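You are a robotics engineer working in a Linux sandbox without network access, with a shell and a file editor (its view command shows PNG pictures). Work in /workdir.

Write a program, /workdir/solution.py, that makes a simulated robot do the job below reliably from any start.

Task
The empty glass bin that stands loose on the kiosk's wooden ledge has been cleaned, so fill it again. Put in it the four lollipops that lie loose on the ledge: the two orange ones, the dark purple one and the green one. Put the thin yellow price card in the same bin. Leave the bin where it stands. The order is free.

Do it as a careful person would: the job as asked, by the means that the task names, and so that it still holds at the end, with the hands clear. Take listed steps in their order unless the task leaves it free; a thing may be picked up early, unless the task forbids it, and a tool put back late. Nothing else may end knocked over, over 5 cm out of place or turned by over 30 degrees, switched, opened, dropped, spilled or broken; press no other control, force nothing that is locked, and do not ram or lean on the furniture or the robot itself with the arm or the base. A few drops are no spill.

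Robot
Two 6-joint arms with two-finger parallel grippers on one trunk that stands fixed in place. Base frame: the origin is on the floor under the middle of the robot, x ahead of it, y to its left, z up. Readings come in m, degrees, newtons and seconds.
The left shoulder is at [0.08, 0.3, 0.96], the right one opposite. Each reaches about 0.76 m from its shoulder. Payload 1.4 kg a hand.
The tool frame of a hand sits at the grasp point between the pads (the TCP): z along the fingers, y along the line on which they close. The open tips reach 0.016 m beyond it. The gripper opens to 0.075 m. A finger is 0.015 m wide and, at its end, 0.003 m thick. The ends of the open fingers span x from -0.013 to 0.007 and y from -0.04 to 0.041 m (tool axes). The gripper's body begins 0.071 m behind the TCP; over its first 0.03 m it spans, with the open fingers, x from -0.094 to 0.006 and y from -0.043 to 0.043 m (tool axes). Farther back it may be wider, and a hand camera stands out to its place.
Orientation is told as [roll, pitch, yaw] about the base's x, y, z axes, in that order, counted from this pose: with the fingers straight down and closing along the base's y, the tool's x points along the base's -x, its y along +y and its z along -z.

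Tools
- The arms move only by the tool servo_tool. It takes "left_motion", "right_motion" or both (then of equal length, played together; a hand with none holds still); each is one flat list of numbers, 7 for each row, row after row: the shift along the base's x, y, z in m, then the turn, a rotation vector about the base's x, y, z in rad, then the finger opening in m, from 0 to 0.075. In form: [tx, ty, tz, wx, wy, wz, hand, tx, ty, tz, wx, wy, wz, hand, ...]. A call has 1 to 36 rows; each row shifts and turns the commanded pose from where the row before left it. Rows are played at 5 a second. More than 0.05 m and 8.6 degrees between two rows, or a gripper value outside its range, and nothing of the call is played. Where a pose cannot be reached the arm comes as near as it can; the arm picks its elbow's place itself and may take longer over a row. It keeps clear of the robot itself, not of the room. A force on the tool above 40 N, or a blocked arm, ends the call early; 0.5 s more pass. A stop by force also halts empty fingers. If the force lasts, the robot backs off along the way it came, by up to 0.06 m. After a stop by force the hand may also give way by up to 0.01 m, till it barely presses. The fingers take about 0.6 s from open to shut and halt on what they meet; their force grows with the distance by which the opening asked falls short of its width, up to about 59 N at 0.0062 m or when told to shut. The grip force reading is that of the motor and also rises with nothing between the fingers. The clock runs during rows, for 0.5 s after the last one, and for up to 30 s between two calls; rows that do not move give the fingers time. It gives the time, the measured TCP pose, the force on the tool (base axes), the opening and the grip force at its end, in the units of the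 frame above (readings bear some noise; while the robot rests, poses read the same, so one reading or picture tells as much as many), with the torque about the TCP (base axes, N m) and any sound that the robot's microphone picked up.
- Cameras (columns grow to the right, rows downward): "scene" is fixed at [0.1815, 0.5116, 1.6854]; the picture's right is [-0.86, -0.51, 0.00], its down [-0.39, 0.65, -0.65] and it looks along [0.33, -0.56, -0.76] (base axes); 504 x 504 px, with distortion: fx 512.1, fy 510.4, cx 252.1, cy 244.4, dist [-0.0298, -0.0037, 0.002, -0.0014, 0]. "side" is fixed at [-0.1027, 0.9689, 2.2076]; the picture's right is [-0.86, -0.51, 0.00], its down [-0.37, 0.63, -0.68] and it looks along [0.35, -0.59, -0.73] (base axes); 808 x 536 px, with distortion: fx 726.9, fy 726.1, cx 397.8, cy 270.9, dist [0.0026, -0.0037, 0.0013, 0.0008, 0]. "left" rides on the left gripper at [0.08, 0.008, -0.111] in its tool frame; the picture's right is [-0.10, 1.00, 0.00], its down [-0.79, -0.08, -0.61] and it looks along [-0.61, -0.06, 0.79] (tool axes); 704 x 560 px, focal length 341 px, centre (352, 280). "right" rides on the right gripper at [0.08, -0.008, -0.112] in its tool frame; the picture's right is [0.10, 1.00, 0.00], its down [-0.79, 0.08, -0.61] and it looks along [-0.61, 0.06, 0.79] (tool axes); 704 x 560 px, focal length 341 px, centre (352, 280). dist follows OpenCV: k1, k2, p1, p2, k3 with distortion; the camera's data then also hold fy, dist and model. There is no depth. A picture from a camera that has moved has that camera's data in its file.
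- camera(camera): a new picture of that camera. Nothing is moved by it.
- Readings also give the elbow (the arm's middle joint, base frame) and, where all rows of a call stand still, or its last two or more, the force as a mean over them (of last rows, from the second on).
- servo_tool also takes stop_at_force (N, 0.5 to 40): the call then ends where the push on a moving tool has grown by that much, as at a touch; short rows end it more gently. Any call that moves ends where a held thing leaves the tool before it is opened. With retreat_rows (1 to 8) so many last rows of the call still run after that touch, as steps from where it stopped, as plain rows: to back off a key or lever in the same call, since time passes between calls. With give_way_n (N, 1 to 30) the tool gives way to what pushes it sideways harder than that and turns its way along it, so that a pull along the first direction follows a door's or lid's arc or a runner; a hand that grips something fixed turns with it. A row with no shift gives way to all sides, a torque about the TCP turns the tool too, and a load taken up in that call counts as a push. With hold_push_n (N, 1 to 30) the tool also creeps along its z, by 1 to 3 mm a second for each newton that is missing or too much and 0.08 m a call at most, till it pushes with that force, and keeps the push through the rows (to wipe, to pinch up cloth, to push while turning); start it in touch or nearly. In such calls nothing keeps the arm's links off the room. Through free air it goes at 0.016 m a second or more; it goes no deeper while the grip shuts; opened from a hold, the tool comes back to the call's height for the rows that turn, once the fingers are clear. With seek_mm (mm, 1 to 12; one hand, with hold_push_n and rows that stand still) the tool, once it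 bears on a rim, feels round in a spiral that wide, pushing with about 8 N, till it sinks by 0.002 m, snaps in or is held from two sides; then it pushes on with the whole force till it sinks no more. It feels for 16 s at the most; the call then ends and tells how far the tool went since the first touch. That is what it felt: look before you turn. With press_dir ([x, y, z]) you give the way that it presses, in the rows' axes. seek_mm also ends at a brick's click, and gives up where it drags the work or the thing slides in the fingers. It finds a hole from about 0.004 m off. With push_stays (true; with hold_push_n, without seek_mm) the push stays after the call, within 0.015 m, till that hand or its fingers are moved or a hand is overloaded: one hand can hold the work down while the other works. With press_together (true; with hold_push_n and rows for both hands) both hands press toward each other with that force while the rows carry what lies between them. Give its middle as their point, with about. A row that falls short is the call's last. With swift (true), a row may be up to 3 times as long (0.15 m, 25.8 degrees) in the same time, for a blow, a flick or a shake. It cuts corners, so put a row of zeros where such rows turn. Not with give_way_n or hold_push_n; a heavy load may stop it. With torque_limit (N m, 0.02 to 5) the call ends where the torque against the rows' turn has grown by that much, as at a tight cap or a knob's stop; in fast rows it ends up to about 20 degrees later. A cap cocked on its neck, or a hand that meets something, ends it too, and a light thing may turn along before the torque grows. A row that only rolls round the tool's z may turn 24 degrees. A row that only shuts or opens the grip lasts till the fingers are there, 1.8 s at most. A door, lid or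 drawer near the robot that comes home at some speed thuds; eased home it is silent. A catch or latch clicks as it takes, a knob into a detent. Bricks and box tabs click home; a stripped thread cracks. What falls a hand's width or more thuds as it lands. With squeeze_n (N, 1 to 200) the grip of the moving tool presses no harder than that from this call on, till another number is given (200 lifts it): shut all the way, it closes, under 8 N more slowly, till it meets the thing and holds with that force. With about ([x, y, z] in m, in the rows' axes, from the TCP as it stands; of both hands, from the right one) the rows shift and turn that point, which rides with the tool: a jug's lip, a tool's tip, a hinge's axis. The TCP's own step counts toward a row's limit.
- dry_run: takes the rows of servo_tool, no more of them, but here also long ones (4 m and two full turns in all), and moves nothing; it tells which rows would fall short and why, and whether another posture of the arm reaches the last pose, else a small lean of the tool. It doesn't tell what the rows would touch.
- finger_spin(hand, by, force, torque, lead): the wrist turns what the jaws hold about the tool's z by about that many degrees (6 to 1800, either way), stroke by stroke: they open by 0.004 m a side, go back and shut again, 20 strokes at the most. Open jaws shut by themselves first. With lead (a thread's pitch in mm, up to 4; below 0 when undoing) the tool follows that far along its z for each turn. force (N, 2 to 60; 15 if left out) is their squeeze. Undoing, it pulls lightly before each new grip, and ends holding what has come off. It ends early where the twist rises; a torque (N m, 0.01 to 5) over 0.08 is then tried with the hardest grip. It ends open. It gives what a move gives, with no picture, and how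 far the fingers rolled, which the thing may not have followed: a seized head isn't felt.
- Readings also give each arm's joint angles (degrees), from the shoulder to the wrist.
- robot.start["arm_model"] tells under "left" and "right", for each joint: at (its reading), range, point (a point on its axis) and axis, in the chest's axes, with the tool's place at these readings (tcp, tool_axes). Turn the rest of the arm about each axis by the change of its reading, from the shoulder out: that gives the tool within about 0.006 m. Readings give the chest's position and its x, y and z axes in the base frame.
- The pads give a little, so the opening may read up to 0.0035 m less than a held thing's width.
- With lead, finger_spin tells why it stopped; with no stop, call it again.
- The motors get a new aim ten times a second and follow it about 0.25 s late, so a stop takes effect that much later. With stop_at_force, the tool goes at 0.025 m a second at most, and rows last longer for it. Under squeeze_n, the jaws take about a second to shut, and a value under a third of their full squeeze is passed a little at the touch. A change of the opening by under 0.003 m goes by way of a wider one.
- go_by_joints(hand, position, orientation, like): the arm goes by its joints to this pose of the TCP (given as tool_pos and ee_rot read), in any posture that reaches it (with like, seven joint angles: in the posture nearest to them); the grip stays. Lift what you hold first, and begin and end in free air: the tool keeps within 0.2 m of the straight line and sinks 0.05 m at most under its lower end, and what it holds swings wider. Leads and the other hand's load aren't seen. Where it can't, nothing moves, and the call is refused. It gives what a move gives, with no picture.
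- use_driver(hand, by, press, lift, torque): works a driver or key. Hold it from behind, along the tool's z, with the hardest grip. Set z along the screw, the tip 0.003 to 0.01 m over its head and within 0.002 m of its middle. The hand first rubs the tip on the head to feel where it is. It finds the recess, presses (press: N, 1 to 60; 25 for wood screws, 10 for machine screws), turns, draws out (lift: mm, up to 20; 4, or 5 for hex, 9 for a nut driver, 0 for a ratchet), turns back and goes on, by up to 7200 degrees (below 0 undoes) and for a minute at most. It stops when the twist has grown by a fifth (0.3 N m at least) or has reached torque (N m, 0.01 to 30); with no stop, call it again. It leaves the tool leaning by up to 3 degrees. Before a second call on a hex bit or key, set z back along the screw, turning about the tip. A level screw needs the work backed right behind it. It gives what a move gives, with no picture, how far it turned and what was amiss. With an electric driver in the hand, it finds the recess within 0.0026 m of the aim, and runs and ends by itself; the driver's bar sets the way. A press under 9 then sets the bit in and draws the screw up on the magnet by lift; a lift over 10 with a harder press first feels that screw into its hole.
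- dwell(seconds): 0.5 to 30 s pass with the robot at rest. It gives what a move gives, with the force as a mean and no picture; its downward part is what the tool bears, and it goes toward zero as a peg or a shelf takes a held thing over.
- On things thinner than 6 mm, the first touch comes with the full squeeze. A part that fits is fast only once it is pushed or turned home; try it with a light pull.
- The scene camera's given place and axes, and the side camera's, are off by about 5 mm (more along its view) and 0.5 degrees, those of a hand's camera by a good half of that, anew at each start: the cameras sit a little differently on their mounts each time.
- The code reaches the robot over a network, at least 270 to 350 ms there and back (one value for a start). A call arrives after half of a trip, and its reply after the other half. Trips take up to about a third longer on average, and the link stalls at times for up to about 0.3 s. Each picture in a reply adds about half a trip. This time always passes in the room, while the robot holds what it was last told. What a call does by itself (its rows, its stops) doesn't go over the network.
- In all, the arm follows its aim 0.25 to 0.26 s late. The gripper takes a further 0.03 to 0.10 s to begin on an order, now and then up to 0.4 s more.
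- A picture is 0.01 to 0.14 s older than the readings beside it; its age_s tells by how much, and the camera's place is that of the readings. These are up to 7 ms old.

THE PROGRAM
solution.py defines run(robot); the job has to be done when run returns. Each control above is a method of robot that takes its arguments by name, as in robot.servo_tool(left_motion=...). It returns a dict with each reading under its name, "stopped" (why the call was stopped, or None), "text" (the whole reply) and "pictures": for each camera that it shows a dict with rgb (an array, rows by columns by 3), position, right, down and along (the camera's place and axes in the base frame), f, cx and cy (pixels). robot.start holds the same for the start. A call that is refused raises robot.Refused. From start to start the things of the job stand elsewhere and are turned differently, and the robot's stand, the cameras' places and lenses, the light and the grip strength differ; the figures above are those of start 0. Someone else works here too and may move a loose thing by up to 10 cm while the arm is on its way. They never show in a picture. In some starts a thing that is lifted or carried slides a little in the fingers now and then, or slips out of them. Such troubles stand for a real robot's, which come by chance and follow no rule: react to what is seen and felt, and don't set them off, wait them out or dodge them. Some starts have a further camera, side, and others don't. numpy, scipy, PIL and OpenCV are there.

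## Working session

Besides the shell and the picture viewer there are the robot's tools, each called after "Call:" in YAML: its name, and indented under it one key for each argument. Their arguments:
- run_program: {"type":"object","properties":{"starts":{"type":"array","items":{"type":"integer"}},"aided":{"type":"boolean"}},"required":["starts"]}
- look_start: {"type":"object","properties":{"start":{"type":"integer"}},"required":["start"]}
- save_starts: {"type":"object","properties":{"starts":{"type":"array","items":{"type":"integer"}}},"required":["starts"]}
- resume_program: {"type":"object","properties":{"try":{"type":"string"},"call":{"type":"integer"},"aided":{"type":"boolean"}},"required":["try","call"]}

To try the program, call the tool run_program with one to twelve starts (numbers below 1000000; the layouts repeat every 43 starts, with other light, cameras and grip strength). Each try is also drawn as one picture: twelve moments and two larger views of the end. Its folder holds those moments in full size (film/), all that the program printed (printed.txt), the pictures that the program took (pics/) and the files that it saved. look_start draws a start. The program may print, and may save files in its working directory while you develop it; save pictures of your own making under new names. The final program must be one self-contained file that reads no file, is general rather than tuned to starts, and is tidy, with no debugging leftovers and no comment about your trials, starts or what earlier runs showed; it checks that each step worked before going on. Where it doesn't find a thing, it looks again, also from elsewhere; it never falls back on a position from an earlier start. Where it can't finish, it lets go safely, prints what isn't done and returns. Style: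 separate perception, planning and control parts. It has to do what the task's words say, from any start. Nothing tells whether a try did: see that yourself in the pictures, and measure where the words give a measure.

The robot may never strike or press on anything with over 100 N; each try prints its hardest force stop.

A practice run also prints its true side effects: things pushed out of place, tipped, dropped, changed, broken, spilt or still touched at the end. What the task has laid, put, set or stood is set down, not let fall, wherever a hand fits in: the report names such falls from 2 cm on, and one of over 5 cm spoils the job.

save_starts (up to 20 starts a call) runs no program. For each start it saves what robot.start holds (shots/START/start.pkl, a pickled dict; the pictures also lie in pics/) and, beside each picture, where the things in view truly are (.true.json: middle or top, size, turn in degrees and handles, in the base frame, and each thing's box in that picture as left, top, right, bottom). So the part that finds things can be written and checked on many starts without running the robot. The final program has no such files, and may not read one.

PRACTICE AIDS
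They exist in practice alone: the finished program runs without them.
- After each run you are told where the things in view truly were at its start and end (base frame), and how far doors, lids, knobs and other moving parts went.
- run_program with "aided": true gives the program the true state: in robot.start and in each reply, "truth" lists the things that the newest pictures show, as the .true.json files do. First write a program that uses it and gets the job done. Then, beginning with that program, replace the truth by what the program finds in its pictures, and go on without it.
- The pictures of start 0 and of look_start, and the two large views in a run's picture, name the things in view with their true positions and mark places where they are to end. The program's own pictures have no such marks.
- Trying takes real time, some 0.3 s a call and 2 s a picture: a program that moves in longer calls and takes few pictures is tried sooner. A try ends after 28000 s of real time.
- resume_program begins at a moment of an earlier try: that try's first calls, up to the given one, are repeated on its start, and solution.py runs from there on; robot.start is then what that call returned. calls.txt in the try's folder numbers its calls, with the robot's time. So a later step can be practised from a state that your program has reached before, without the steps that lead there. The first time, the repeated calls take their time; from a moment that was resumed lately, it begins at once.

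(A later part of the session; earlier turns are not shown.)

View /workdir/v/m.png

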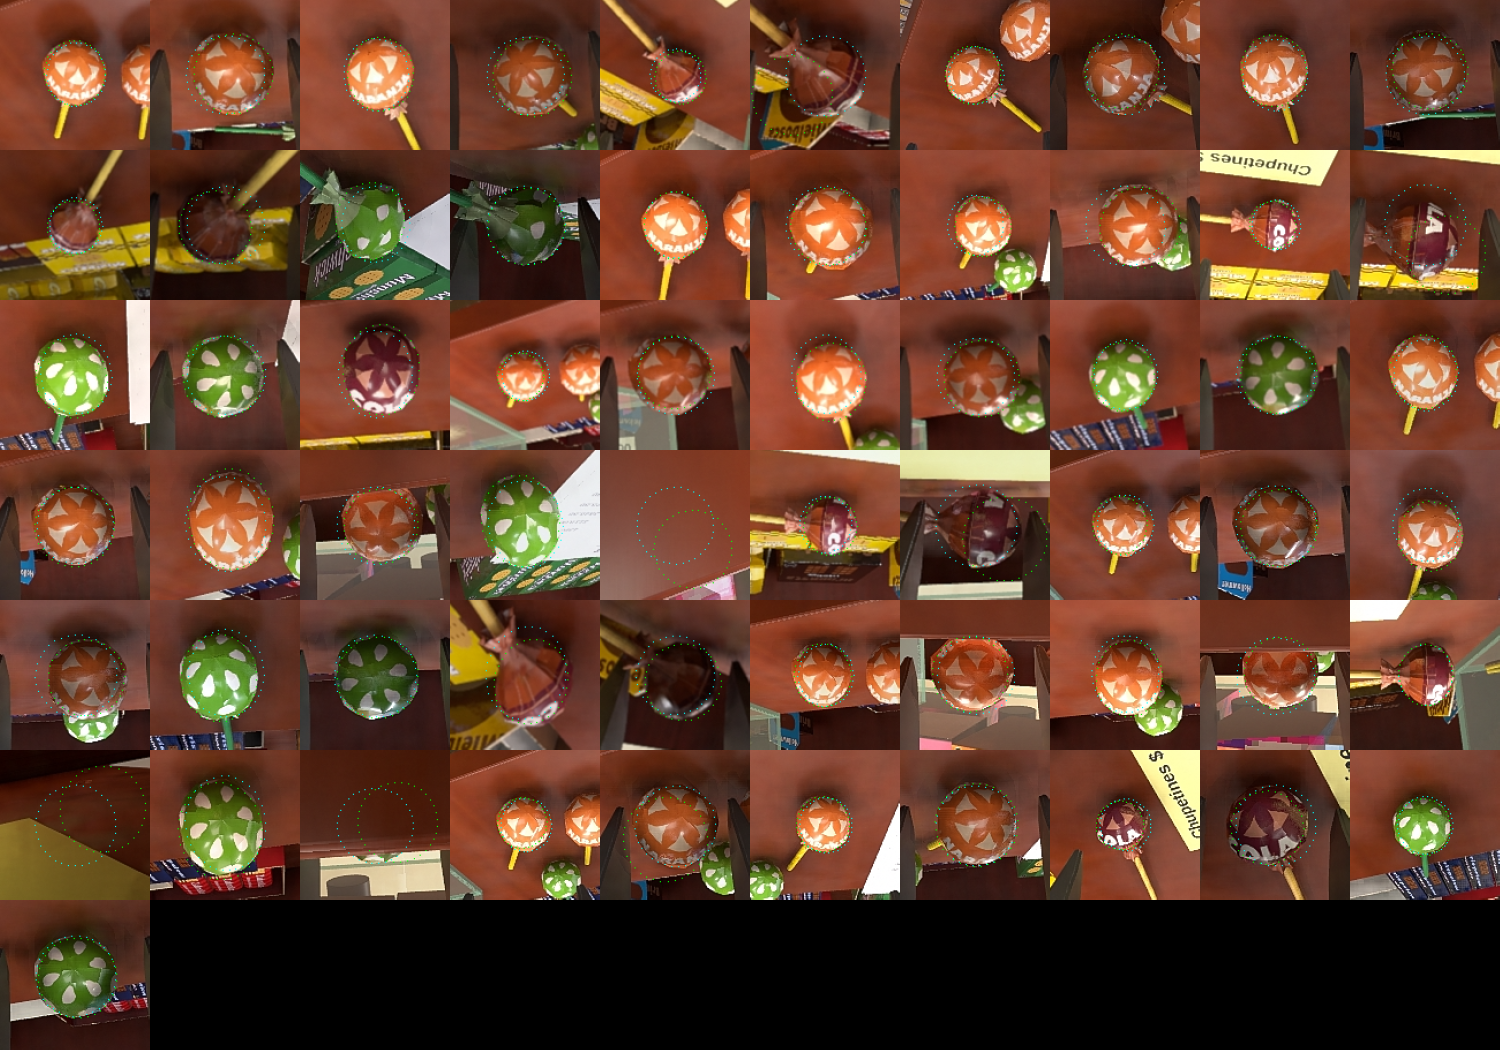

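```bash
cd /workdir; ls; ls src dev runs 2>/dev/null; wc -l src/*.py; cat build.sh; cat src/a_geometry.py
```

```text
build.sh
dev
pics
runs
shots
solution.py
src
start0
v
dev:
base.py
c1.py
cache.py
e1.py
e2.py
e3.py
errfit.py
fr.py
gt.pkl
h1.py
k1.py
k2.py
kin.py
m.py
mkres.py
p1.py
p2.py
p3.py
plotmap.py
r1.py
rec.py
sfm.py
sfm2.py
sfm3.pkl
sfm3.py
st8.py
summ.py
summ2.py
t1.py
t10.py
t11.py
t12.pkl
t12.py
t12_0.pkl
t12_1.pkl
t13.py
t14.py
t2.py
t3.py
t4.py
t5.py
t6.py
t7.py
t8.py
t9.py
u.py
x1.py

runs:
004_start1
005_start0
005_start13
005_start2
005_start8
006_start0
006_start10
006_start12
006_start2
006_start22
006_start25
006_start26
006_start3
006_start4
006_start5
006_start6
006_start8
007_start1
007_start3
008_start1
008_start10
008_start12
008_start2
008_start22
008_start28
008_start37
008_start4
008_start5
008_start6
008_start8
008_start9
009_start5
010_start5

src:
a_geometry.py
b_views.py
c_things.py
d_plan.py
e_control.py
f_job.py
  190 src/a_geometry.py
  190 src/b_views.py
  286 src/c_things.py
  330 src/d_plan.py
   72 src/e_control.py
  178 src/f_job.py
 1246 total
#!/bin/bash
cd /workdir; cat src/*.py dev/rec.py "$@" > solution.py; python -m py_compile solution.py; rm -rf __pycache__
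"""Fill the loose glass bin on the kiosk's ledge with four lollipops and the price card.

Parts: geometry and kinematics, perception, planning, control, and the job itself.
Lengths are in m and poses are 4 x 4 matrices. Angles are in rad, except where a
hand's attitude is given as (azimuth, tilt, roll) in degrees.
"""
import itertools
from dataclasses import dataclass, field
from functools import cached_property

import cv2
import numpy as np
from scipy.optimize import least_squares
from scipy.spatial.transform import Rotation

HANDS = ("left", "right")
SIDE = {"left": 1.0, "right": -1.0}
WIDE_OPEN = 0.075


# ======================================================================================
# Geometry and kinematics
# ======================================================================================

UP = np.array([0.0, 0.0, 1.0])
FINGERS_DOWN = np.diag([-1.0, 1.0, -1.0])


def turn(axis, angle):
    """Rotation matrices about the axis 0, 1 or 2, for an array of angles."""
    angle = np.asarray(angle, float)
    i, j = (axis + 1) % 3, (axis + 2) % 3
    matrix = np.zeros(angle.shape + (3, 3))
    matrix[..., axis, axis] = 1.0
    matrix[..., i, i] = matrix[..., j, j] = np.cos(angle)
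    matrix[..., j, i] = np.sin(angle)
    matrix[..., i, j] = -np.sin(angle)
    return matrix


def make_pose(rotation, position):
    rotation, position = np.asarray(rotation, float), np.asarray(position, float)
    pose = np.zeros(np.broadcast_shapes(rotation.shape[:-2], position.shape[:-1]) + (4, 4))
    pose[..., :3, :3], pose[..., :3, 3], pose[..., 3, 3] = rotation, position, 1.0
    return pose


def attitude(azimuth, tilt, roll=0.0):
    """Fingers leaning `tilt` from straight down toward `azimuth`, rolled about themselves."""
    return (turn(2, np.radians(azimuth)) @ turn(1, -np.radians(tilt))
            @ FINGERS_DOWN @ turn(2, np.radians(roll)))


def place_points(pose, points):
    """Points (..., n, 3) given in a pose's frame, in the frame that the pose is given in."""
    return np.asarray(points) @ np.swapaxes(pose[..., :3, :3], -1, -2) + pose[..., None, :3, 3]


def shifted(pose, shift):
    return make_pose(pose[..., :3, :3], pose[..., :3, 3] + shift)


def nudged(pose, step):
    """The pose shifted by step[:3] and turned about its own origin by step[3:]."""
    return make_pose(Rotation.from_rotvec(step[3:]).as_matrix() @ pose[:3, :3], pose[:3, 3] + step[:3])


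def step_between(start, end):
    """The step with which `nudged` takes one pose to the other."""
    spin = Rotation.from_matrix(end[:3, :3] @ start[:3, :3].T).as_rotvec()
    return np.concatenate([end[:3, 3] - start[:3, 3], spin])


def straight_line(start, end, count):
    """`count` poses evenly on the way, the last of them `end`."""
    step = step_between(start, end)
    return np.array([nudged(start, step * (i + 1) / count) for i in range(count)])


def unit(vectors):
    return vectors / np.maximum(np.linalg.norm(vectors, axis=-1, keepdims=True), 1e-12)


def heading(angle):
    angle = np.asarray(angle, float)
    return np.stack([np.cos(angle), np.sin(angle), np.zeros_like(angle)], -1)


def grid(*axes):
    """Every combination of the axes' values, one in each row."""
    return np.stack(np.meshgrid(*axes, indexing="ij"), -1).reshape(-1, len(axes))


def tool_reading(reply, hand):
    spin = Rotation.from_euler("xyz", reply[f"{hand}_ee_rot"], degrees=True).as_matrix()
    return make_pose(spin @ FINGERS_DOWN, reply[f"{hand}_tool_pos"])


def camera_reading(picture):
    axes = np.stack([picture["right"], picture["down"], picture["along"]], 1)
    return make_pose(Rotation.from_matrix(axes).as_matrix(), picture["position"])


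class Arm:
    """One arm's kinematics, and how its true poses differ from the ones it reads.

    The joints are base yaw, shoulder, elbow bend, wrist pitch, wrist yaw and roll.
    `errors` holds six joint offsets, a shift and turn of the arm's base, and a shift
    and turn of the camera on the hand. `levelling` squares the true poses with the ledge.
    """

    ERROR_SPREAD = np.concatenate([np.radians([1.0, 1.0, 1.0, 3.5, 3.5, 3.5]), [0.012] * 3,
                                   np.radians([0.5] * 3), [0.003] * 3, np.radians([0.3] * 3)])
    MOVING = [0, 1, 3, 4, 5, 6]
    LEAST_BEND = np.radians(12.0)

    def __init__(self, start, hand):
        model = start["arm_model"][hand]
        points = np.array(model["point"])[self.MOVING]
        tcp, tool_axes = np.array(model["tcp"]), np.array(model["tool_axes"])
        roll_axis = tool_axes[2]
        wrist = points[5] + roll_axis * (roll_axis @ (points[4] - points[5]))
        self.hand = hand
        self.base = np.array([*points[0, :2], points[1, 2]]) + start["chest position"]
        self.shoulder_out = np.linalg.norm(points[1, :2] - points[0, :2])
        self.links = np.linalg.norm(np.diff([points[1], points[2], points[3], wrist], axis=0), axis=1)
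        self.tcp_from_wrist = tool_axes @ (tcp - wrist)
        self.errors, self.levelling = np.zeros(18), np.eye(4)
        self.mount = np.linalg.inv(tool_reading(start, hand)) @ camera_reading(start["pictures"][hand])

        upper, fore = unit(points[2] - points[1]), unit(points[3] - points[2])
        self.elbow_zero = np.radians(model["at"][3]) - np.arccos(upper @ fore)
        self.zeros = (self.joints(make_pose(tool_axes.T, tcp + start["chest position"]))
                      - np.radians(model["at"])[self.MOVING])
        self.limits = self.zeros[:, None] + np.radians(model["range"])[self.MOVING]
        self.limits[0] = np.radians([-90.0, 90.0])
        self.limits[2, 0] = self.LEAST_BEND

    def read(self, reply):
        return self.zeros + np.radians(reply[f"{self.hand}_joint angles"])[self.MOVING]

    def skeleton(self, joints):
        """The elbow, the wrist's pitch joint and the wrist's middle, for joints (..., 6)."""
        lean = np.cumsum(joints[..., 1:4], -1) + [0.0, 0.0, self.elbow_zero]
        out = self.shoulder_out + np.cumsum(self.links * np.sin(lean), -1)
        rise = np.cumsum(self.links * np.cos(lean), -1)
        return self.base + out[..., None] * heading(joints[..., :1]) + rise[..., None] * UP

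    def pose(self, joints):
        pitch = joints[..., 1:4].sum(-1) + self.elbow_zero
        rotation = (turn(2, joints[..., 0]) @ turn(1, pitch)
                    @ turn(0, joints[..., 4]) @ turn(2, joints[..., 5]))
        return make_pose(rotation, self.skeleton(joints)[..., 2, :] + rotation @ self.tcp_from_wrist)

    def joints(self, pose):
        """Joint angles for poses (..., 4, 4); a pose too far away gets a straight elbow."""
        wrist = pose[..., :3, 3] - pose[..., :3, :3] @ self.tcp_from_wrist - self.base
        yaw = np.arctan2(wrist[..., 1], wrist[..., 0])
        local = turn(2, -yaw) @ pose[..., :3, :3]
        pitch = np.arctan2(local[..., 0, 2], local[..., 2, 2]) % (2 * np.pi)
        upper, fore, last = self.links
        out = np.hypot(wrist[..., 0], wrist[..., 1]) - self.shoulder_out - last * np.sin(pitch)
        rise = wrist[..., 2] - last * np.cos(pitch)
        bend = np.arccos(np.clip((out ** 2 + rise ** 2 - upper ** 2 - fore ** 2) / (2 * upper * fore), -1, 1))
        shoulder = np.arctan2(out, rise) - np.arctan2(fore * np.sin(bend), upper + fore * np.cos(bend))
        return np.stack([yaw, shoulder, bend, pitch - shoulder - bend - self.elbow_zero,
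                         -np.arcsin(np.clip(local[..., 1, 2], -1, 1)),
                         np.arctan2(local[..., 1, 0], local[..., 1, 1])], -1)

    def base_error(self, errors):
        rotation = Rotation.from_rotvec(errors[9:12]).as_matrix()
        return self.levelling @ make_pose(rotation, self.base + errors[6:9] - rotation @ self.base)

    def true_pose(self, joints, errors=None):
        """Where the tool truly is when the arm reads these joint angles."""
        errors = self.errors if errors is None else errors
        return self.base_error(errors) @ self.pose(joints + errors[:6])

    def true_mount(self, errors=None):
        return nudged(self.mount, (self.errors if errors is None else errors)[12:])

    def joints_for(self, pose):
        """The joint readings at which the tool truly has these poses."""
        return self.joints(np.linalg.inv(self.base_error(self.errors)) @ pose) - self.errors[:6]

    def slack(self, pose):
        """How far the joint nearest to its end stays from it, for true poses; below 0 out of reach."""
        joints = self.joints_for(pose)
        missing = np.linalg.norm((self.true_pose(joints) - pose)[..., :3, 3], axis=-1)
        return np.minimum(joints - self.limits[:, 0], self.limits[:, 1] - joints).min(-1) - 10 * missing
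```

```bash
cd /workdir; cat src/b_views.py
```

```text
# ======================================================================================
# Perception: pictures and self-calibration
# ======================================================================================

# Corners of one finger in the tool frame, with y counted outward from its pad.
FINGER = np.array([[0.006, 0.0, 0.016], [-0.005, 0.0, 0.016], [0.006, 0.003, 0.016], [-0.005, 0.003, 0.016],
                   [0.007, 0.0, -0.070], [0.007, 0.029, -0.062], [0.007, 0.029, -0.070],
                   [-0.090, 0.0, -0.062], [-0.090, 0.029, -0.062], [-0.090, 0.029, -0.070]])
FINGERTIP = np.array([0.0046, 0.0022, 0.016])
PALM = grid([-0.094, 0.008], [-0.05, 0.05], [-0.100, -0.061])


def finger_points(points, opening, side):
    """Points of one finger in the tool frame, for the finger on that side of y."""
    return (points + [0.0, opening / 2, 0.0]) * [1.0, side, 1.0]


class View:
    """A picture from a hand's camera, with the best estimate of where it was taken."""

    def __init__(self, picture, arm, opening):
        self.arm, self.opening = arm, opening
        self.rgb = np.ascontiguousarray(picture["rgb"])
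        self.focal = float(picture["f"])
        self.centre = np.array([picture["cx"], picture["cy"]]) - 0.5
        self.joints = arm.joints(camera_reading(picture) @ np.linalg.inv(arm.mount))
        self.wobble = np.zeros(6)
        self.locate()

    def predicted(self, errors):
        return self.arm.true_pose(self.joints, errors) @ self.arm.true_mount(errors)

    def locate(self):
        self.pose = nudged(self.predicted(self.arm.errors), self.wobble)
        self.tool = self.pose @ np.linalg.inv(self.arm.true_mount())
        self.clear = np.ones(self.rgb.shape[:2], np.uint8)
        for part in (finger_points(FINGER, self.opening, 1), finger_points(FINGER, self.opening, -1), PALM):
            corners = self.project(place_points(self.tool, part))[0]
            cv2.fillConvexPoly(self.clear, cv2.convexHull(corners.astype(np.int32)), 0)
        self.clear = cv2.erode(self.clear, np.ones((5, 5), np.uint8))

    @property
    def position(self):
        return self.pose[:3, 3]

    @cached_property
    def cues(self):
        return colour_cues(self.rgb)

    def project(self, points, pose=None):
        """Pixels and depths of points (..., 3)."""
        pose = self.pose if pose is None else pose
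        local = (points - pose[:3, 3]) @ pose[:3, :3]
        depth = np.maximum(local[..., 2], 1e-3)
        return self.centre + self.focal * local[..., :2] / depth[..., None], depth

    def rays(self, pixels):
        flat = (pixels - self.centre) / self.focal
        return unit(np.concatenate([flat, np.ones_like(flat[..., :1])], -1)) @ self.pose[:3, :3].T

    def sees(self, pixels):
        """1 where the pixel is in the picture and not behind the hand's own fingers."""
        return sample(self.clear, pixels, cv2.INTER_NEAREST).astype(np.float32)


def sample(image, pixels, how=cv2.INTER_LINEAR):
    """An image's values at pixels (..., 2); 0 outside it."""
    flat = np.clip(pixels.reshape(-1, 2), -1e4, 1e4).astype(np.float32)
    width = 4096
    padded = np.concatenate([flat, np.zeros((width - len(flat) % width, 2), np.float32)])
    values = cv2.remap(image, padded.reshape(-1, width, 2), None, how)
    return values.reshape((-1,) + image.shape[2:])[:len(flat)].reshape(pixels.shape[:-1] + image.shape[2:])


def slope(function, at, step=1e-5):
    """The Jacobian of a function, by differences."""
    base = function(at)
    return np.stack([(function(at + step * axis) - base) / step for axis in np.eye(len(at))], -1)


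def landmarks(view):
    """Pixels and descriptors of the distinctive spots in a view."""
    grey = cv2.cvtColor(view.rgb, cv2.COLOR_RGB2GRAY)
    spots, codes = cv2.SIFT_create(1500, contrastThreshold=0.02).detectAndCompute(
        grey, cv2.erode(view.clear, np.ones((13, 13), np.uint8)))
    return np.array([spot.pt for spot in spots]) - 0.25, np.sqrt(codes / (codes.sum(1, keepdims=True) + 1e-9))


def match_landmarks(codes_a, codes_b):
    """Indices of the spots that are clearly each other's best match."""
    distance = np.sqrt(np.maximum(2 - 2 * codes_a @ codes_b.T, 0))
    rows, best = np.arange(len(codes_a)), distance.argmin(1)
    mutual = distance.argmin(0)[best] == rows
    nearest = distance[rows, best]
    distance[rows, best] = np.inf
    good = mutual & (nearest < 0.75 * distance.min(1))
    return rows[good], best[good]


def find_fingertips(views):
    """The open fingertips (tool frame) with their pixels: they alone stay the same in all views."""
    stack = np.log(np.array([cv2.GaussianBlur(view.rgb, (0, 0), 0.7) for view in views], np.float32) + 12)
    light = stack.mean(-1, keepdims=True)
    change = np.sqrt((stack - light).var(0).sum(-1)) + 0.3 * light[..., 0].std(0)
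    found = []
    for side in (1, -1):
        tip = finger_points(FINGERTIP, WIDE_OPEN, side)
        column, row = views[0].project(tip, views[0].arm.mount)[0].astype(int) - [28, 24]
        patch = change[row:row + 58, column:column + 56]
        still = (patch < (np.percentile(patch, 8) + np.median(patch)) / 2).astype(np.uint8)
        labels = cv2.connectedComponents(cv2.morphologyEx(still, cv2.MORPH_OPEN, np.ones((3, 3))))[1]
        if labels[-1].any():
            rows, columns = np.nonzero(labels == np.bincount(labels[-1][labels[-1] > 0]).argmax())
            found.append((tip, np.array([column + columns[rows < rows.min() + 3].mean(), row + rows.min() - 0.5])))
    return found


class Calibration:
    """Finds both arms' errors from spots that are seen in several views."""

    WOBBLE = np.array([0.0008] * 3 + [np.radians(0.15)] * 3)

    def __init__(self, arms, views):
        self.arms, self.views = list(arms.values()), views
        self.fingertips = [find_fingertips([view for view in views if view.arm is arm]) for arm in self.arms]
        spots = [landmarks(view) for view in views]
        self.pairs = []
        for i, j in itertools.combinations(range(len(views)), 2):
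            a, b = match_landmarks(spots[i][1], spots[j][1])
            if len(a) >= 10:
                self.pairs.append((i, j, spots[i][0][a], spots[j][0][b]))

    def solve(self):
        """Fits the errors; gives the share of matched spots that then agree."""
        for tolerance in np.repeat([0.05, 0.025, 0.012, 0.006, 0.003, 0.002], 3):
            misses = self.improve(tolerance)
        return float(np.mean(np.abs(misses) < 0.004))

    def improve(self, tolerance):
        """One Gauss-Newton step on the arms' errors and each view's own small wobble."""
        count = len(self.views)
        hessian, gradient, misses = self.ray_equations(tolerance)
        to_poses = np.zeros((6 * count, 36 + 6 * count))
        to_poses[:, 36:] = np.eye(6 * count)
        for i, view in enumerate(self.views):
            first, now = 18 * self.arms.index(view.arm), view.predicted(view.arm.errors)
            to_poses[6 * i:6 * i + 6, first:first + 18] = slope(
                lambda errors: step_between(now, view.predicted(errors)), view.arm.errors)
        state = np.concatenate([arm.errors for arm in self.arms] + [view.wobble for view in self.views])
        stiffness = np.concatenate([Arm.ERROR_SPREAD] * 2 + [self.WOBBLE] * count) ** -2.0
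        hessian = to_poses.T @ hessian @ to_poses + np.diag(stiffness)
        gradient = to_poses.T @ gradient + stiffness * state
        for k, arm in enumerate(self.arms):
            own = slice(18 * k, 18 * k + 18)
            for tip, pixel in self.fingertips[k]:
                def off(errors):
                    return self.views[0].project(tip, arm.true_mount(errors))[0] - pixel
                miss, jacobian = off(arm.errors), slope(off, arm.errors)
                weight = 1 / (1 + miss @ miss / (1500 * tolerance) ** 2)
                hessian[own, own] += weight * jacobian.T @ jacobian
                gradient[own] += weight * jacobian.T @ miss
        state = state - np.linalg.solve(hessian, gradient)
        for k, arm in enumerate(self.arms):
            arm.errors = state[18 * k:18 * k + 18]
        for view, wobble in zip(self.views, state[36:].reshape(-1, 6)):
            view.wobble = wobble
            view.locate()
        return misses

    def ray_equations(self, tolerance):
        """Normal equations, in the views' poses, for the rays to one spot to meet."""
        size = 6 * len(self.views)
        hessian, gradient, misses = np.zeros((size, size)), np.zeros(size), []
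        for i, j, pixels_a, pixels_b in self.pairs:
            a, b = self.views[i].rays(pixels_a), self.views[j].rays(pixels_b)
            baseline = self.views[j].position - self.views[i].position
            along = unit(baseline)
            normal, turn_a, turn_b = np.cross(a, b), np.cross(b, along), np.cross(along, a)
            scale = np.sqrt((turn_a ** 2 + turn_b ** 2).sum(1) + 1e-4)
            miss = normal @ along / scale
            by_shift = (normal - np.outer(normal @ along, along)) / np.linalg.norm(baseline)
            jacobian = np.hstack([-by_shift, np.cross(a, turn_a), by_shift, np.cross(b, turn_b)]) / scale[:, None]
            weight = (1 + (miss / tolerance) ** 2) ** -2 / (2 * tolerance) ** 2
            both = np.r_[6 * i:6 * i + 6, 6 * j:6 * j + 6]
            hessian[np.ix_(both, both)] += jacobian.T @ (jacobian * weight[:, None])
            gradient[both] += jacobian.T @ (miss * weight)
            misses.append(miss)
        return hessian, gradient, np.concatenate(misses)
```

```bash
cd /workdir; cat src/c_things.py
```

```text
# ======================================================================================
# Perception: the things on the ledge
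# ======================================================================================

LEDGE_TOP = 0.93
LEDGE_DEPTH = 0.189
LEDGE_THICKNESS = 0.018
LEDGE_FREE_LENGTH = 0.61
HEAD_RADIUS = 0.0145
STICK_LENGTH = 0.0855
STICK_AXIS = np.array([np.cos(0.145), 0.0, -np.sin(0.145)])
BIN_OUTER = np.array([0.160, 0.120])
BIN_WALL = 0.005
BIN_HEIGHT = 0.065
BIN_FLOOR = 0.004
CARD_SIZE = np.array([0.100, 0.070])
GRIPPER_PATCH = np.s_[440:540, 260:440]
BIN_AREA = np.array([[0.42, -0.25], [0.78, 0.25]])


def ramp(values, zero, one):
    return np.clip((values - zero) / (one - zero), 0.0, 1.0)


def thin_lines(image):
    """What stands out from its surroundings as a thin line."""
    disc = cv2.getStructuringElement(cv2.MORPH_ELLIPSE, (17, 17))
    return cv2.morphologyEx(image, cv2.MORPH_TOPHAT, disc)


def colour_cues(rgb):
    """For each pixel, from 0 to 1, how much it looks like each material."""
    smooth = cv2.GaussianBlur(rgb.astype(np.float32), (0, 0), 0.6)
    grey = np.median(smooth[GRIPPER_PATCH], axis=(0, 1)) + 5
    light = np.log(smooth * (grey.mean() / grey) + 10)
    red, yellow = light[..., 0] - light[..., 1], light[..., 1] - light[..., 2]
    wood = red > min(0.55, np.percentile(red, 95))
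    bright = light[..., 1] - np.percentile(light[..., 1][wood], 80)
    detail = np.linalg.norm(cv2.morphologyEx(light, cv2.MORPH_GRADIENT, np.ones((5, 5))), axis=-1)
    green = ramp(red, 0.05, -0.1) * ramp(yellow, 0.1, 0.3) * ramp(bright, 0.0, 0.4)
    warm = ramp(red, -0.1, 0.05) * ramp(yellow - red, 0.5, 0.25) * ramp(bright + np.maximum(red, 0), -0.3, 0.1)
    cues = {
        "wrapper": np.maximum(green, warm),
        "blue": ramp(red + yellow, -0.15, -0.4),
        "print": ramp(detail, 0.15, 0.5),
        "stick": ramp(thin_lines(ramp(yellow - 0.6 * np.maximum(red, 0), -0.2, 0.7)), 0.08, 0.45),
        "glass": ramp(thin_lines(-red), 0.03, 0.3) * ramp(red, 0.25, 0.0),
        "card": ramp(bright, 0.3, 0.9) * ramp(np.abs(red), 0.5, 0.15) * ramp(yellow, 0.8, 0.5),
    }
    cues = {name: cv2.GaussianBlur(cue.astype(np.float32), (0, 0), 1.0) for name, cue in cues.items()}
    return {**cues, "light": light}


def read_cue(view, cue, points):
    """A cue's values at points (..., 3), and their weights: none where hidden, more where near."""
    pixels, depth = view.project(points)
    return sample(view.cues[cue], pixels), view.sees(pixels) * np.minimum(0.25 / depth, 1.5) ** 2


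def read_contrast(view, points, across, full):
    """How much the colour changes from one side of the points to the other, with weights."""
    (one, weights), (other, too) = (read_cue(view, "light", points + side * across) for side in (1, -1))
    return np.minimum(np.linalg.norm(one - other, axis=-1) / full, 1.0), np.minimum(weights, too)


def frame_of(places):
    """Poses for places given as (x, y, z, yaw)."""
    return make_pose(turn(2, places[..., 3]), places[..., :3])


def outline(size, height, count=10):
    """Points round a level rectangle."""
    along = (np.arange(count) + 0.5) / count - 0.5
    flat = np.vstack([grid(along, [-0.5, 0.5]), grid([-0.5, 0.5], along)]) * size
    return np.column_stack([flat, np.full(len(flat), height)])


@dataclass
class Shape:
    """How a kind of thing looks: cues expected (weight above 0) or not at points in its own frame."""
    name: str
    height: float
    half_turns: int
    least_certainty: float
    layers: list

    def score(self, views, frames):
        total = 0.0
        for cue, weight, points in self.layers:
            spots = place_points(frames, points)
            total = total + weight * weighted_mean([read_cue(view, cue, spots) for view in views])
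        return total

    def certainty(self, views, frame):
        return self.score(views, frame)

    def overlap(self, one, other):
        return np.linalg.norm(one.position - other.position) < 0.06


class LollipopShape(Shape):
    """A lollipop, with its frame in the middle of its head and x along its stick."""

    HEAD = np.vstack([radius * heading(np.arange(8) * np.pi / 4) for radius in (0.005, 0.010)])
    STICK = np.outer(np.linspace(0.032, 0.082, 14), STICK_AXIS)
    RING = heading(np.arange(24) * np.pi / 12)[:, :2]

    def __init__(self):
        super().__init__("lollipop", HEAD_RADIUS, 2, 0.42, [
            ("print", 0.4, self.HEAD), ("print", -0.3, 0.025 * heading(np.linspace(0.8, 5.5, 14))),
            ("stick", 0.6, self.STICK), ("stick", -0.5, np.vstack([self.STICK + [0, y, 0] for y in (-0.01, 0.01)]))])

    def readings(self, views, frames):
        """For each view: the ball's outline, the colours within it, the stick and what lies beside that."""
        middle, stick = frames[..., None, :3, 3], place_points(frames, self.STICK)
        for view in views:
            across = unit(np.cross(middle - view.position, UP))
            ring = self.RING @ np.concatenate([across, unit(np.cross(across, middle - view.position))], -2)
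            aside = 0.007 * unit(np.cross(stick - view.position, stick - middle))
            yield (read_contrast(view, middle + HEAD_RADIUS * ring, 0.0015 * ring, 0.6),
                   read_cue(view, "wrapper", middle + 0.009 * ring), read_cue(view, "stick", stick),
                   read_cue(view, "stick", np.concatenate([stick + aside, stick - aside], -2)))

    def score(self, views, frames):
        rim, wrapper, stick, beside = map(weighted_mean, zip(*self.readings(views, frames)))
        return rim + 0.3 * wrapper + 0.6 * stick - 0.3 * beside

    def certainty(self, views, frame):
        """High only with an outline all round, a wrapper's colours within it and a stick that stands out."""
        rims, *others = zip(*self.readings(views, frame))
        wrapper, stick, beside = map(weighted_mean, others)
        arcs = weighted_mean([(values.reshape(6, 4), weights.reshape(6, 4)) for values, weights in rims])
        return np.sqrt(np.sort(arcs)[:3].mean() * max(stick - beside, 0.0) * wrapper)

    def overlap(self, one, other):
        sticks = place_points(one.frame, self.STICK)[:, None] - place_points(other.frame, self.STICK)
        shared = np.mean(np.linalg.norm(sticks, axis=-1).min(1) < 0.004)
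        return shared > 0.4 or np.linalg.norm(one.position - other.position) < 0.024


def weighted_mean(readings):
    """The mean over several views' (values, weights) and their last axis; little seen counts less."""
    total = sum((values * weights).mean(-1) for values, weights in readings)
    return total / np.maximum(sum(weights.mean(-1) for _, weights in readings), 0.35)


BIN = Shape("bin", 0.0, 1, 0.45, [
    ("glass", 0.6, outline(BIN_OUTER - BIN_WALL, BIN_HEIGHT - 0.001)),
    ("glass", 0.2, grid(*np.outer(BIN_OUTER - BIN_WALL, [-0.5, 0.5]), np.linspace(0.01, 0.055, 5))),
    ("glass", 0.2, outline(BIN_OUTER - BIN_WALL, 0.002))])
CARD = Shape("card", 0.001, 1, 0.55, [
    ("card", 1.0, np.vstack([outline(CARD_SIZE - gap, 0.0) for gap in (0.002, 0.007)])),
    ("card", -1.0, np.vstack([outline(CARD_SIZE + gap, 0.0) for gap in (0.002, 0.007)]))])
LOLLIPOP = LollipopShape()


@dataclass(eq=False)
class Thing:
    shape: Shape
    place: np.ndarray
    certainty: float

    @property
    def position(self):
        return self.place[:3]

    @property
    def frame(self):
        return frame_of(self.place)


def climb(score, start, steps):
    """The values near `start` with the best score; a step of 0 holds a value."""
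    moves = grid(*[[0.0, -step, step] if step else [0.0] for step in steps])
    best, scale = np.array(start, float), 1.0
    for _ in range(30):
        scores = score(best + scale * moves)
        best = best + scale * moves[scores.argmax()]
        scale = scale if scores.argmax() else scale / 2
        if scale < 0.1:
            break
    return best


def refine(shape, views, place, free_height=False):
    steps = [0.003, 0.003, 0.003 * free_height, 0.05]
    place = climb(lambda places: shape.score(views, frame_of(places)), place, steps)
    return Thing(shape, place, float(shape.certainty(views, frame_of(place))))


def likely_places(shape, views, area, floor, count):
    """The places in an area where a shape's template best fits the views, seen from above."""
    cell, reach = 0.003, 35
    xs, ys = (np.arange(low - reach * cell, high + reach * cell, cell) for low, high in area.T)
    yaws = np.radians(np.arange(0, 180 * shape.half_turns, 5))
    fits = np.zeros((len(yaws), len(xs), len(ys)), np.float32)
    for cue, weight, points in shape.layers:
        plane = grid(xs, ys, [floor + shape.height + points[:, 2].mean()])[:, None]
        plan = weighted_mean([read_cue(view, cue, plane) for view in views]).reshape(len(xs), len(ys))
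        plan = cv2.GaussianBlur(plan.astype(np.float32), (0, 0), 0.6)
        for fit, yaw in zip(fits, yaws):
            kernel = np.zeros((2 * reach + 1,) * 2, np.float32)
            cells = np.rint(points @ turn(2, yaw).T / cell).astype(int) + reach
            np.add.at(kernel, (cells[:, 0], cells[:, 1]), weight / len(points))
            fit += cv2.filter2D(plan, -1, kernel)
    best = fits.max(0)
    peaks = (best == cv2.dilate(best, np.ones((9, 9))))[reach:-reach, reach:-reach]
    cells = np.argwhere(peaks) + reach
    cells = cells[np.argsort(-best[tuple(cells.T)])[:count]]
    return [np.array([xs[i], ys[j], floor + shape.height, yaws[fits[:, i, j].argmax()]]) for i, j in cells]


def find(shape, views, area, floor=LEDGE_TOP, free_height=False, tries=4):
    """The things of a shape that the views show in an area, the clearest first."""
    found = [refine(shape, views, place, free_height) for place in likely_places(shape, views, area, floor, tries)]
    kept = []
    for thing in sorted(found, key=lambda thing: -thing.certainty):
        if thing.certainty > shape.least_certainty and not any(shape.overlap(thing, other) for other in kept):
            kept.append(thing)
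    return kept


@dataclass
class Ledge:
    """The ledge's front edge (x) and the side of the carton that ends its free part on the right (y)."""
    front: float
    right_end: float

    @property
    def area(self):
        return np.array([[self.front - 0.01, self.right_end],
                         [self.front + LEDGE_DEPTH + 0.01, self.right_end + LEDGE_FREE_LENGTH]])


def level_on(bin_, views):
    """The small shift and turn after which the bin stands upright on a ledge at LEDGE_TOP."""
    def leaning(values):
        return make_pose(turn(0, values[..., 4]) @ turn(1, values[..., 5]) @ turn(2, values[..., 3]), values[..., :3])

    best = climb(lambda values: BIN.score(views, leaning(values)), [*bin_.place, 0, 0], [0.001] * 3 + [0.01] * 3)
    return frame_of(np.array([best[0], best[1], LEDGE_TOP, best[3]])) @ np.linalg.inv(leaning(best))


def find_front_edge(views):
    """The x and yaw of the ledge's front, from its three long edges and the plain wood between them."""
    lines = [(0.0, 0.0, 1.0), (0.0, -LEDGE_THICKNESS, 1.0), (LEDGE_DEPTH, 0.0, 1.0),
             (0.0, -LEDGE_THICKNESS / 2, -1.0), (0.008, 0.0, -1.0), (LEDGE_DEPTH - 0.008, 0.0, -1.0)]

    def score(values):
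        frames = make_pose(turn(2, values[:, 1]), values[:, :1] * [1.0, 0.0, 0.0] + LEDGE_TOP * UP)
        total = 0.0
        for behind, height, weight in lines:
            points = place_points(frames, grid([behind], np.linspace(-0.24, 0.24, 33), [height]))
            total = total + weight * weighted_mean([read_contrast(
                view, points, 0.0012 * unit(np.cross(points - view.position, [0, 1, 0])), 0.25) for view in views])
        return total

    guesses = grid(np.arange(0.40, 0.62, 0.002), np.radians(np.arange(-3.0, 3.1, 1.0)))
    return climb(score, guesses[score(guesses).argmax()], [0.001, 0.008])


def find_right_end(views, front):
    """The y of the blue carton's side."""
    ys = np.arange(-0.10, -0.42, -0.002)
    faces = grid(ys, front + np.linspace(0.03, 0.15, 13), LEDGE_TOP + np.linspace(0.015, 0.03, 4))
    faces = faces[:, [1, 0, 2]].reshape(len(ys), -1, 3)
    blue = weighted_mean([read_cue(view, "blue", faces) for view in views])
    return ys[np.argmax(blue > 0.5 * blue.max())]


def square_up(arms, views, change):
    """Moves the frame of the true poses by a small change."""
    for arm in arms.values():
        arm.levelling = change @ arm.levelling
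    for view in views:
        view.locate()


def measure_ledge(arms, views, bin_):
    """Squares the true poses with the ledge and measures it."""
    square_up(arms, views, level_on(bin_, views))
    front, yaw = find_front_edge(views)
    square_up(arms, views, frame_of(np.array([front, 0, 0, 0])) @ np.linalg.inv(frame_of(np.array([front, 0, 0, yaw]))))
    return Ledge(front, find_right_end(views, front))
```

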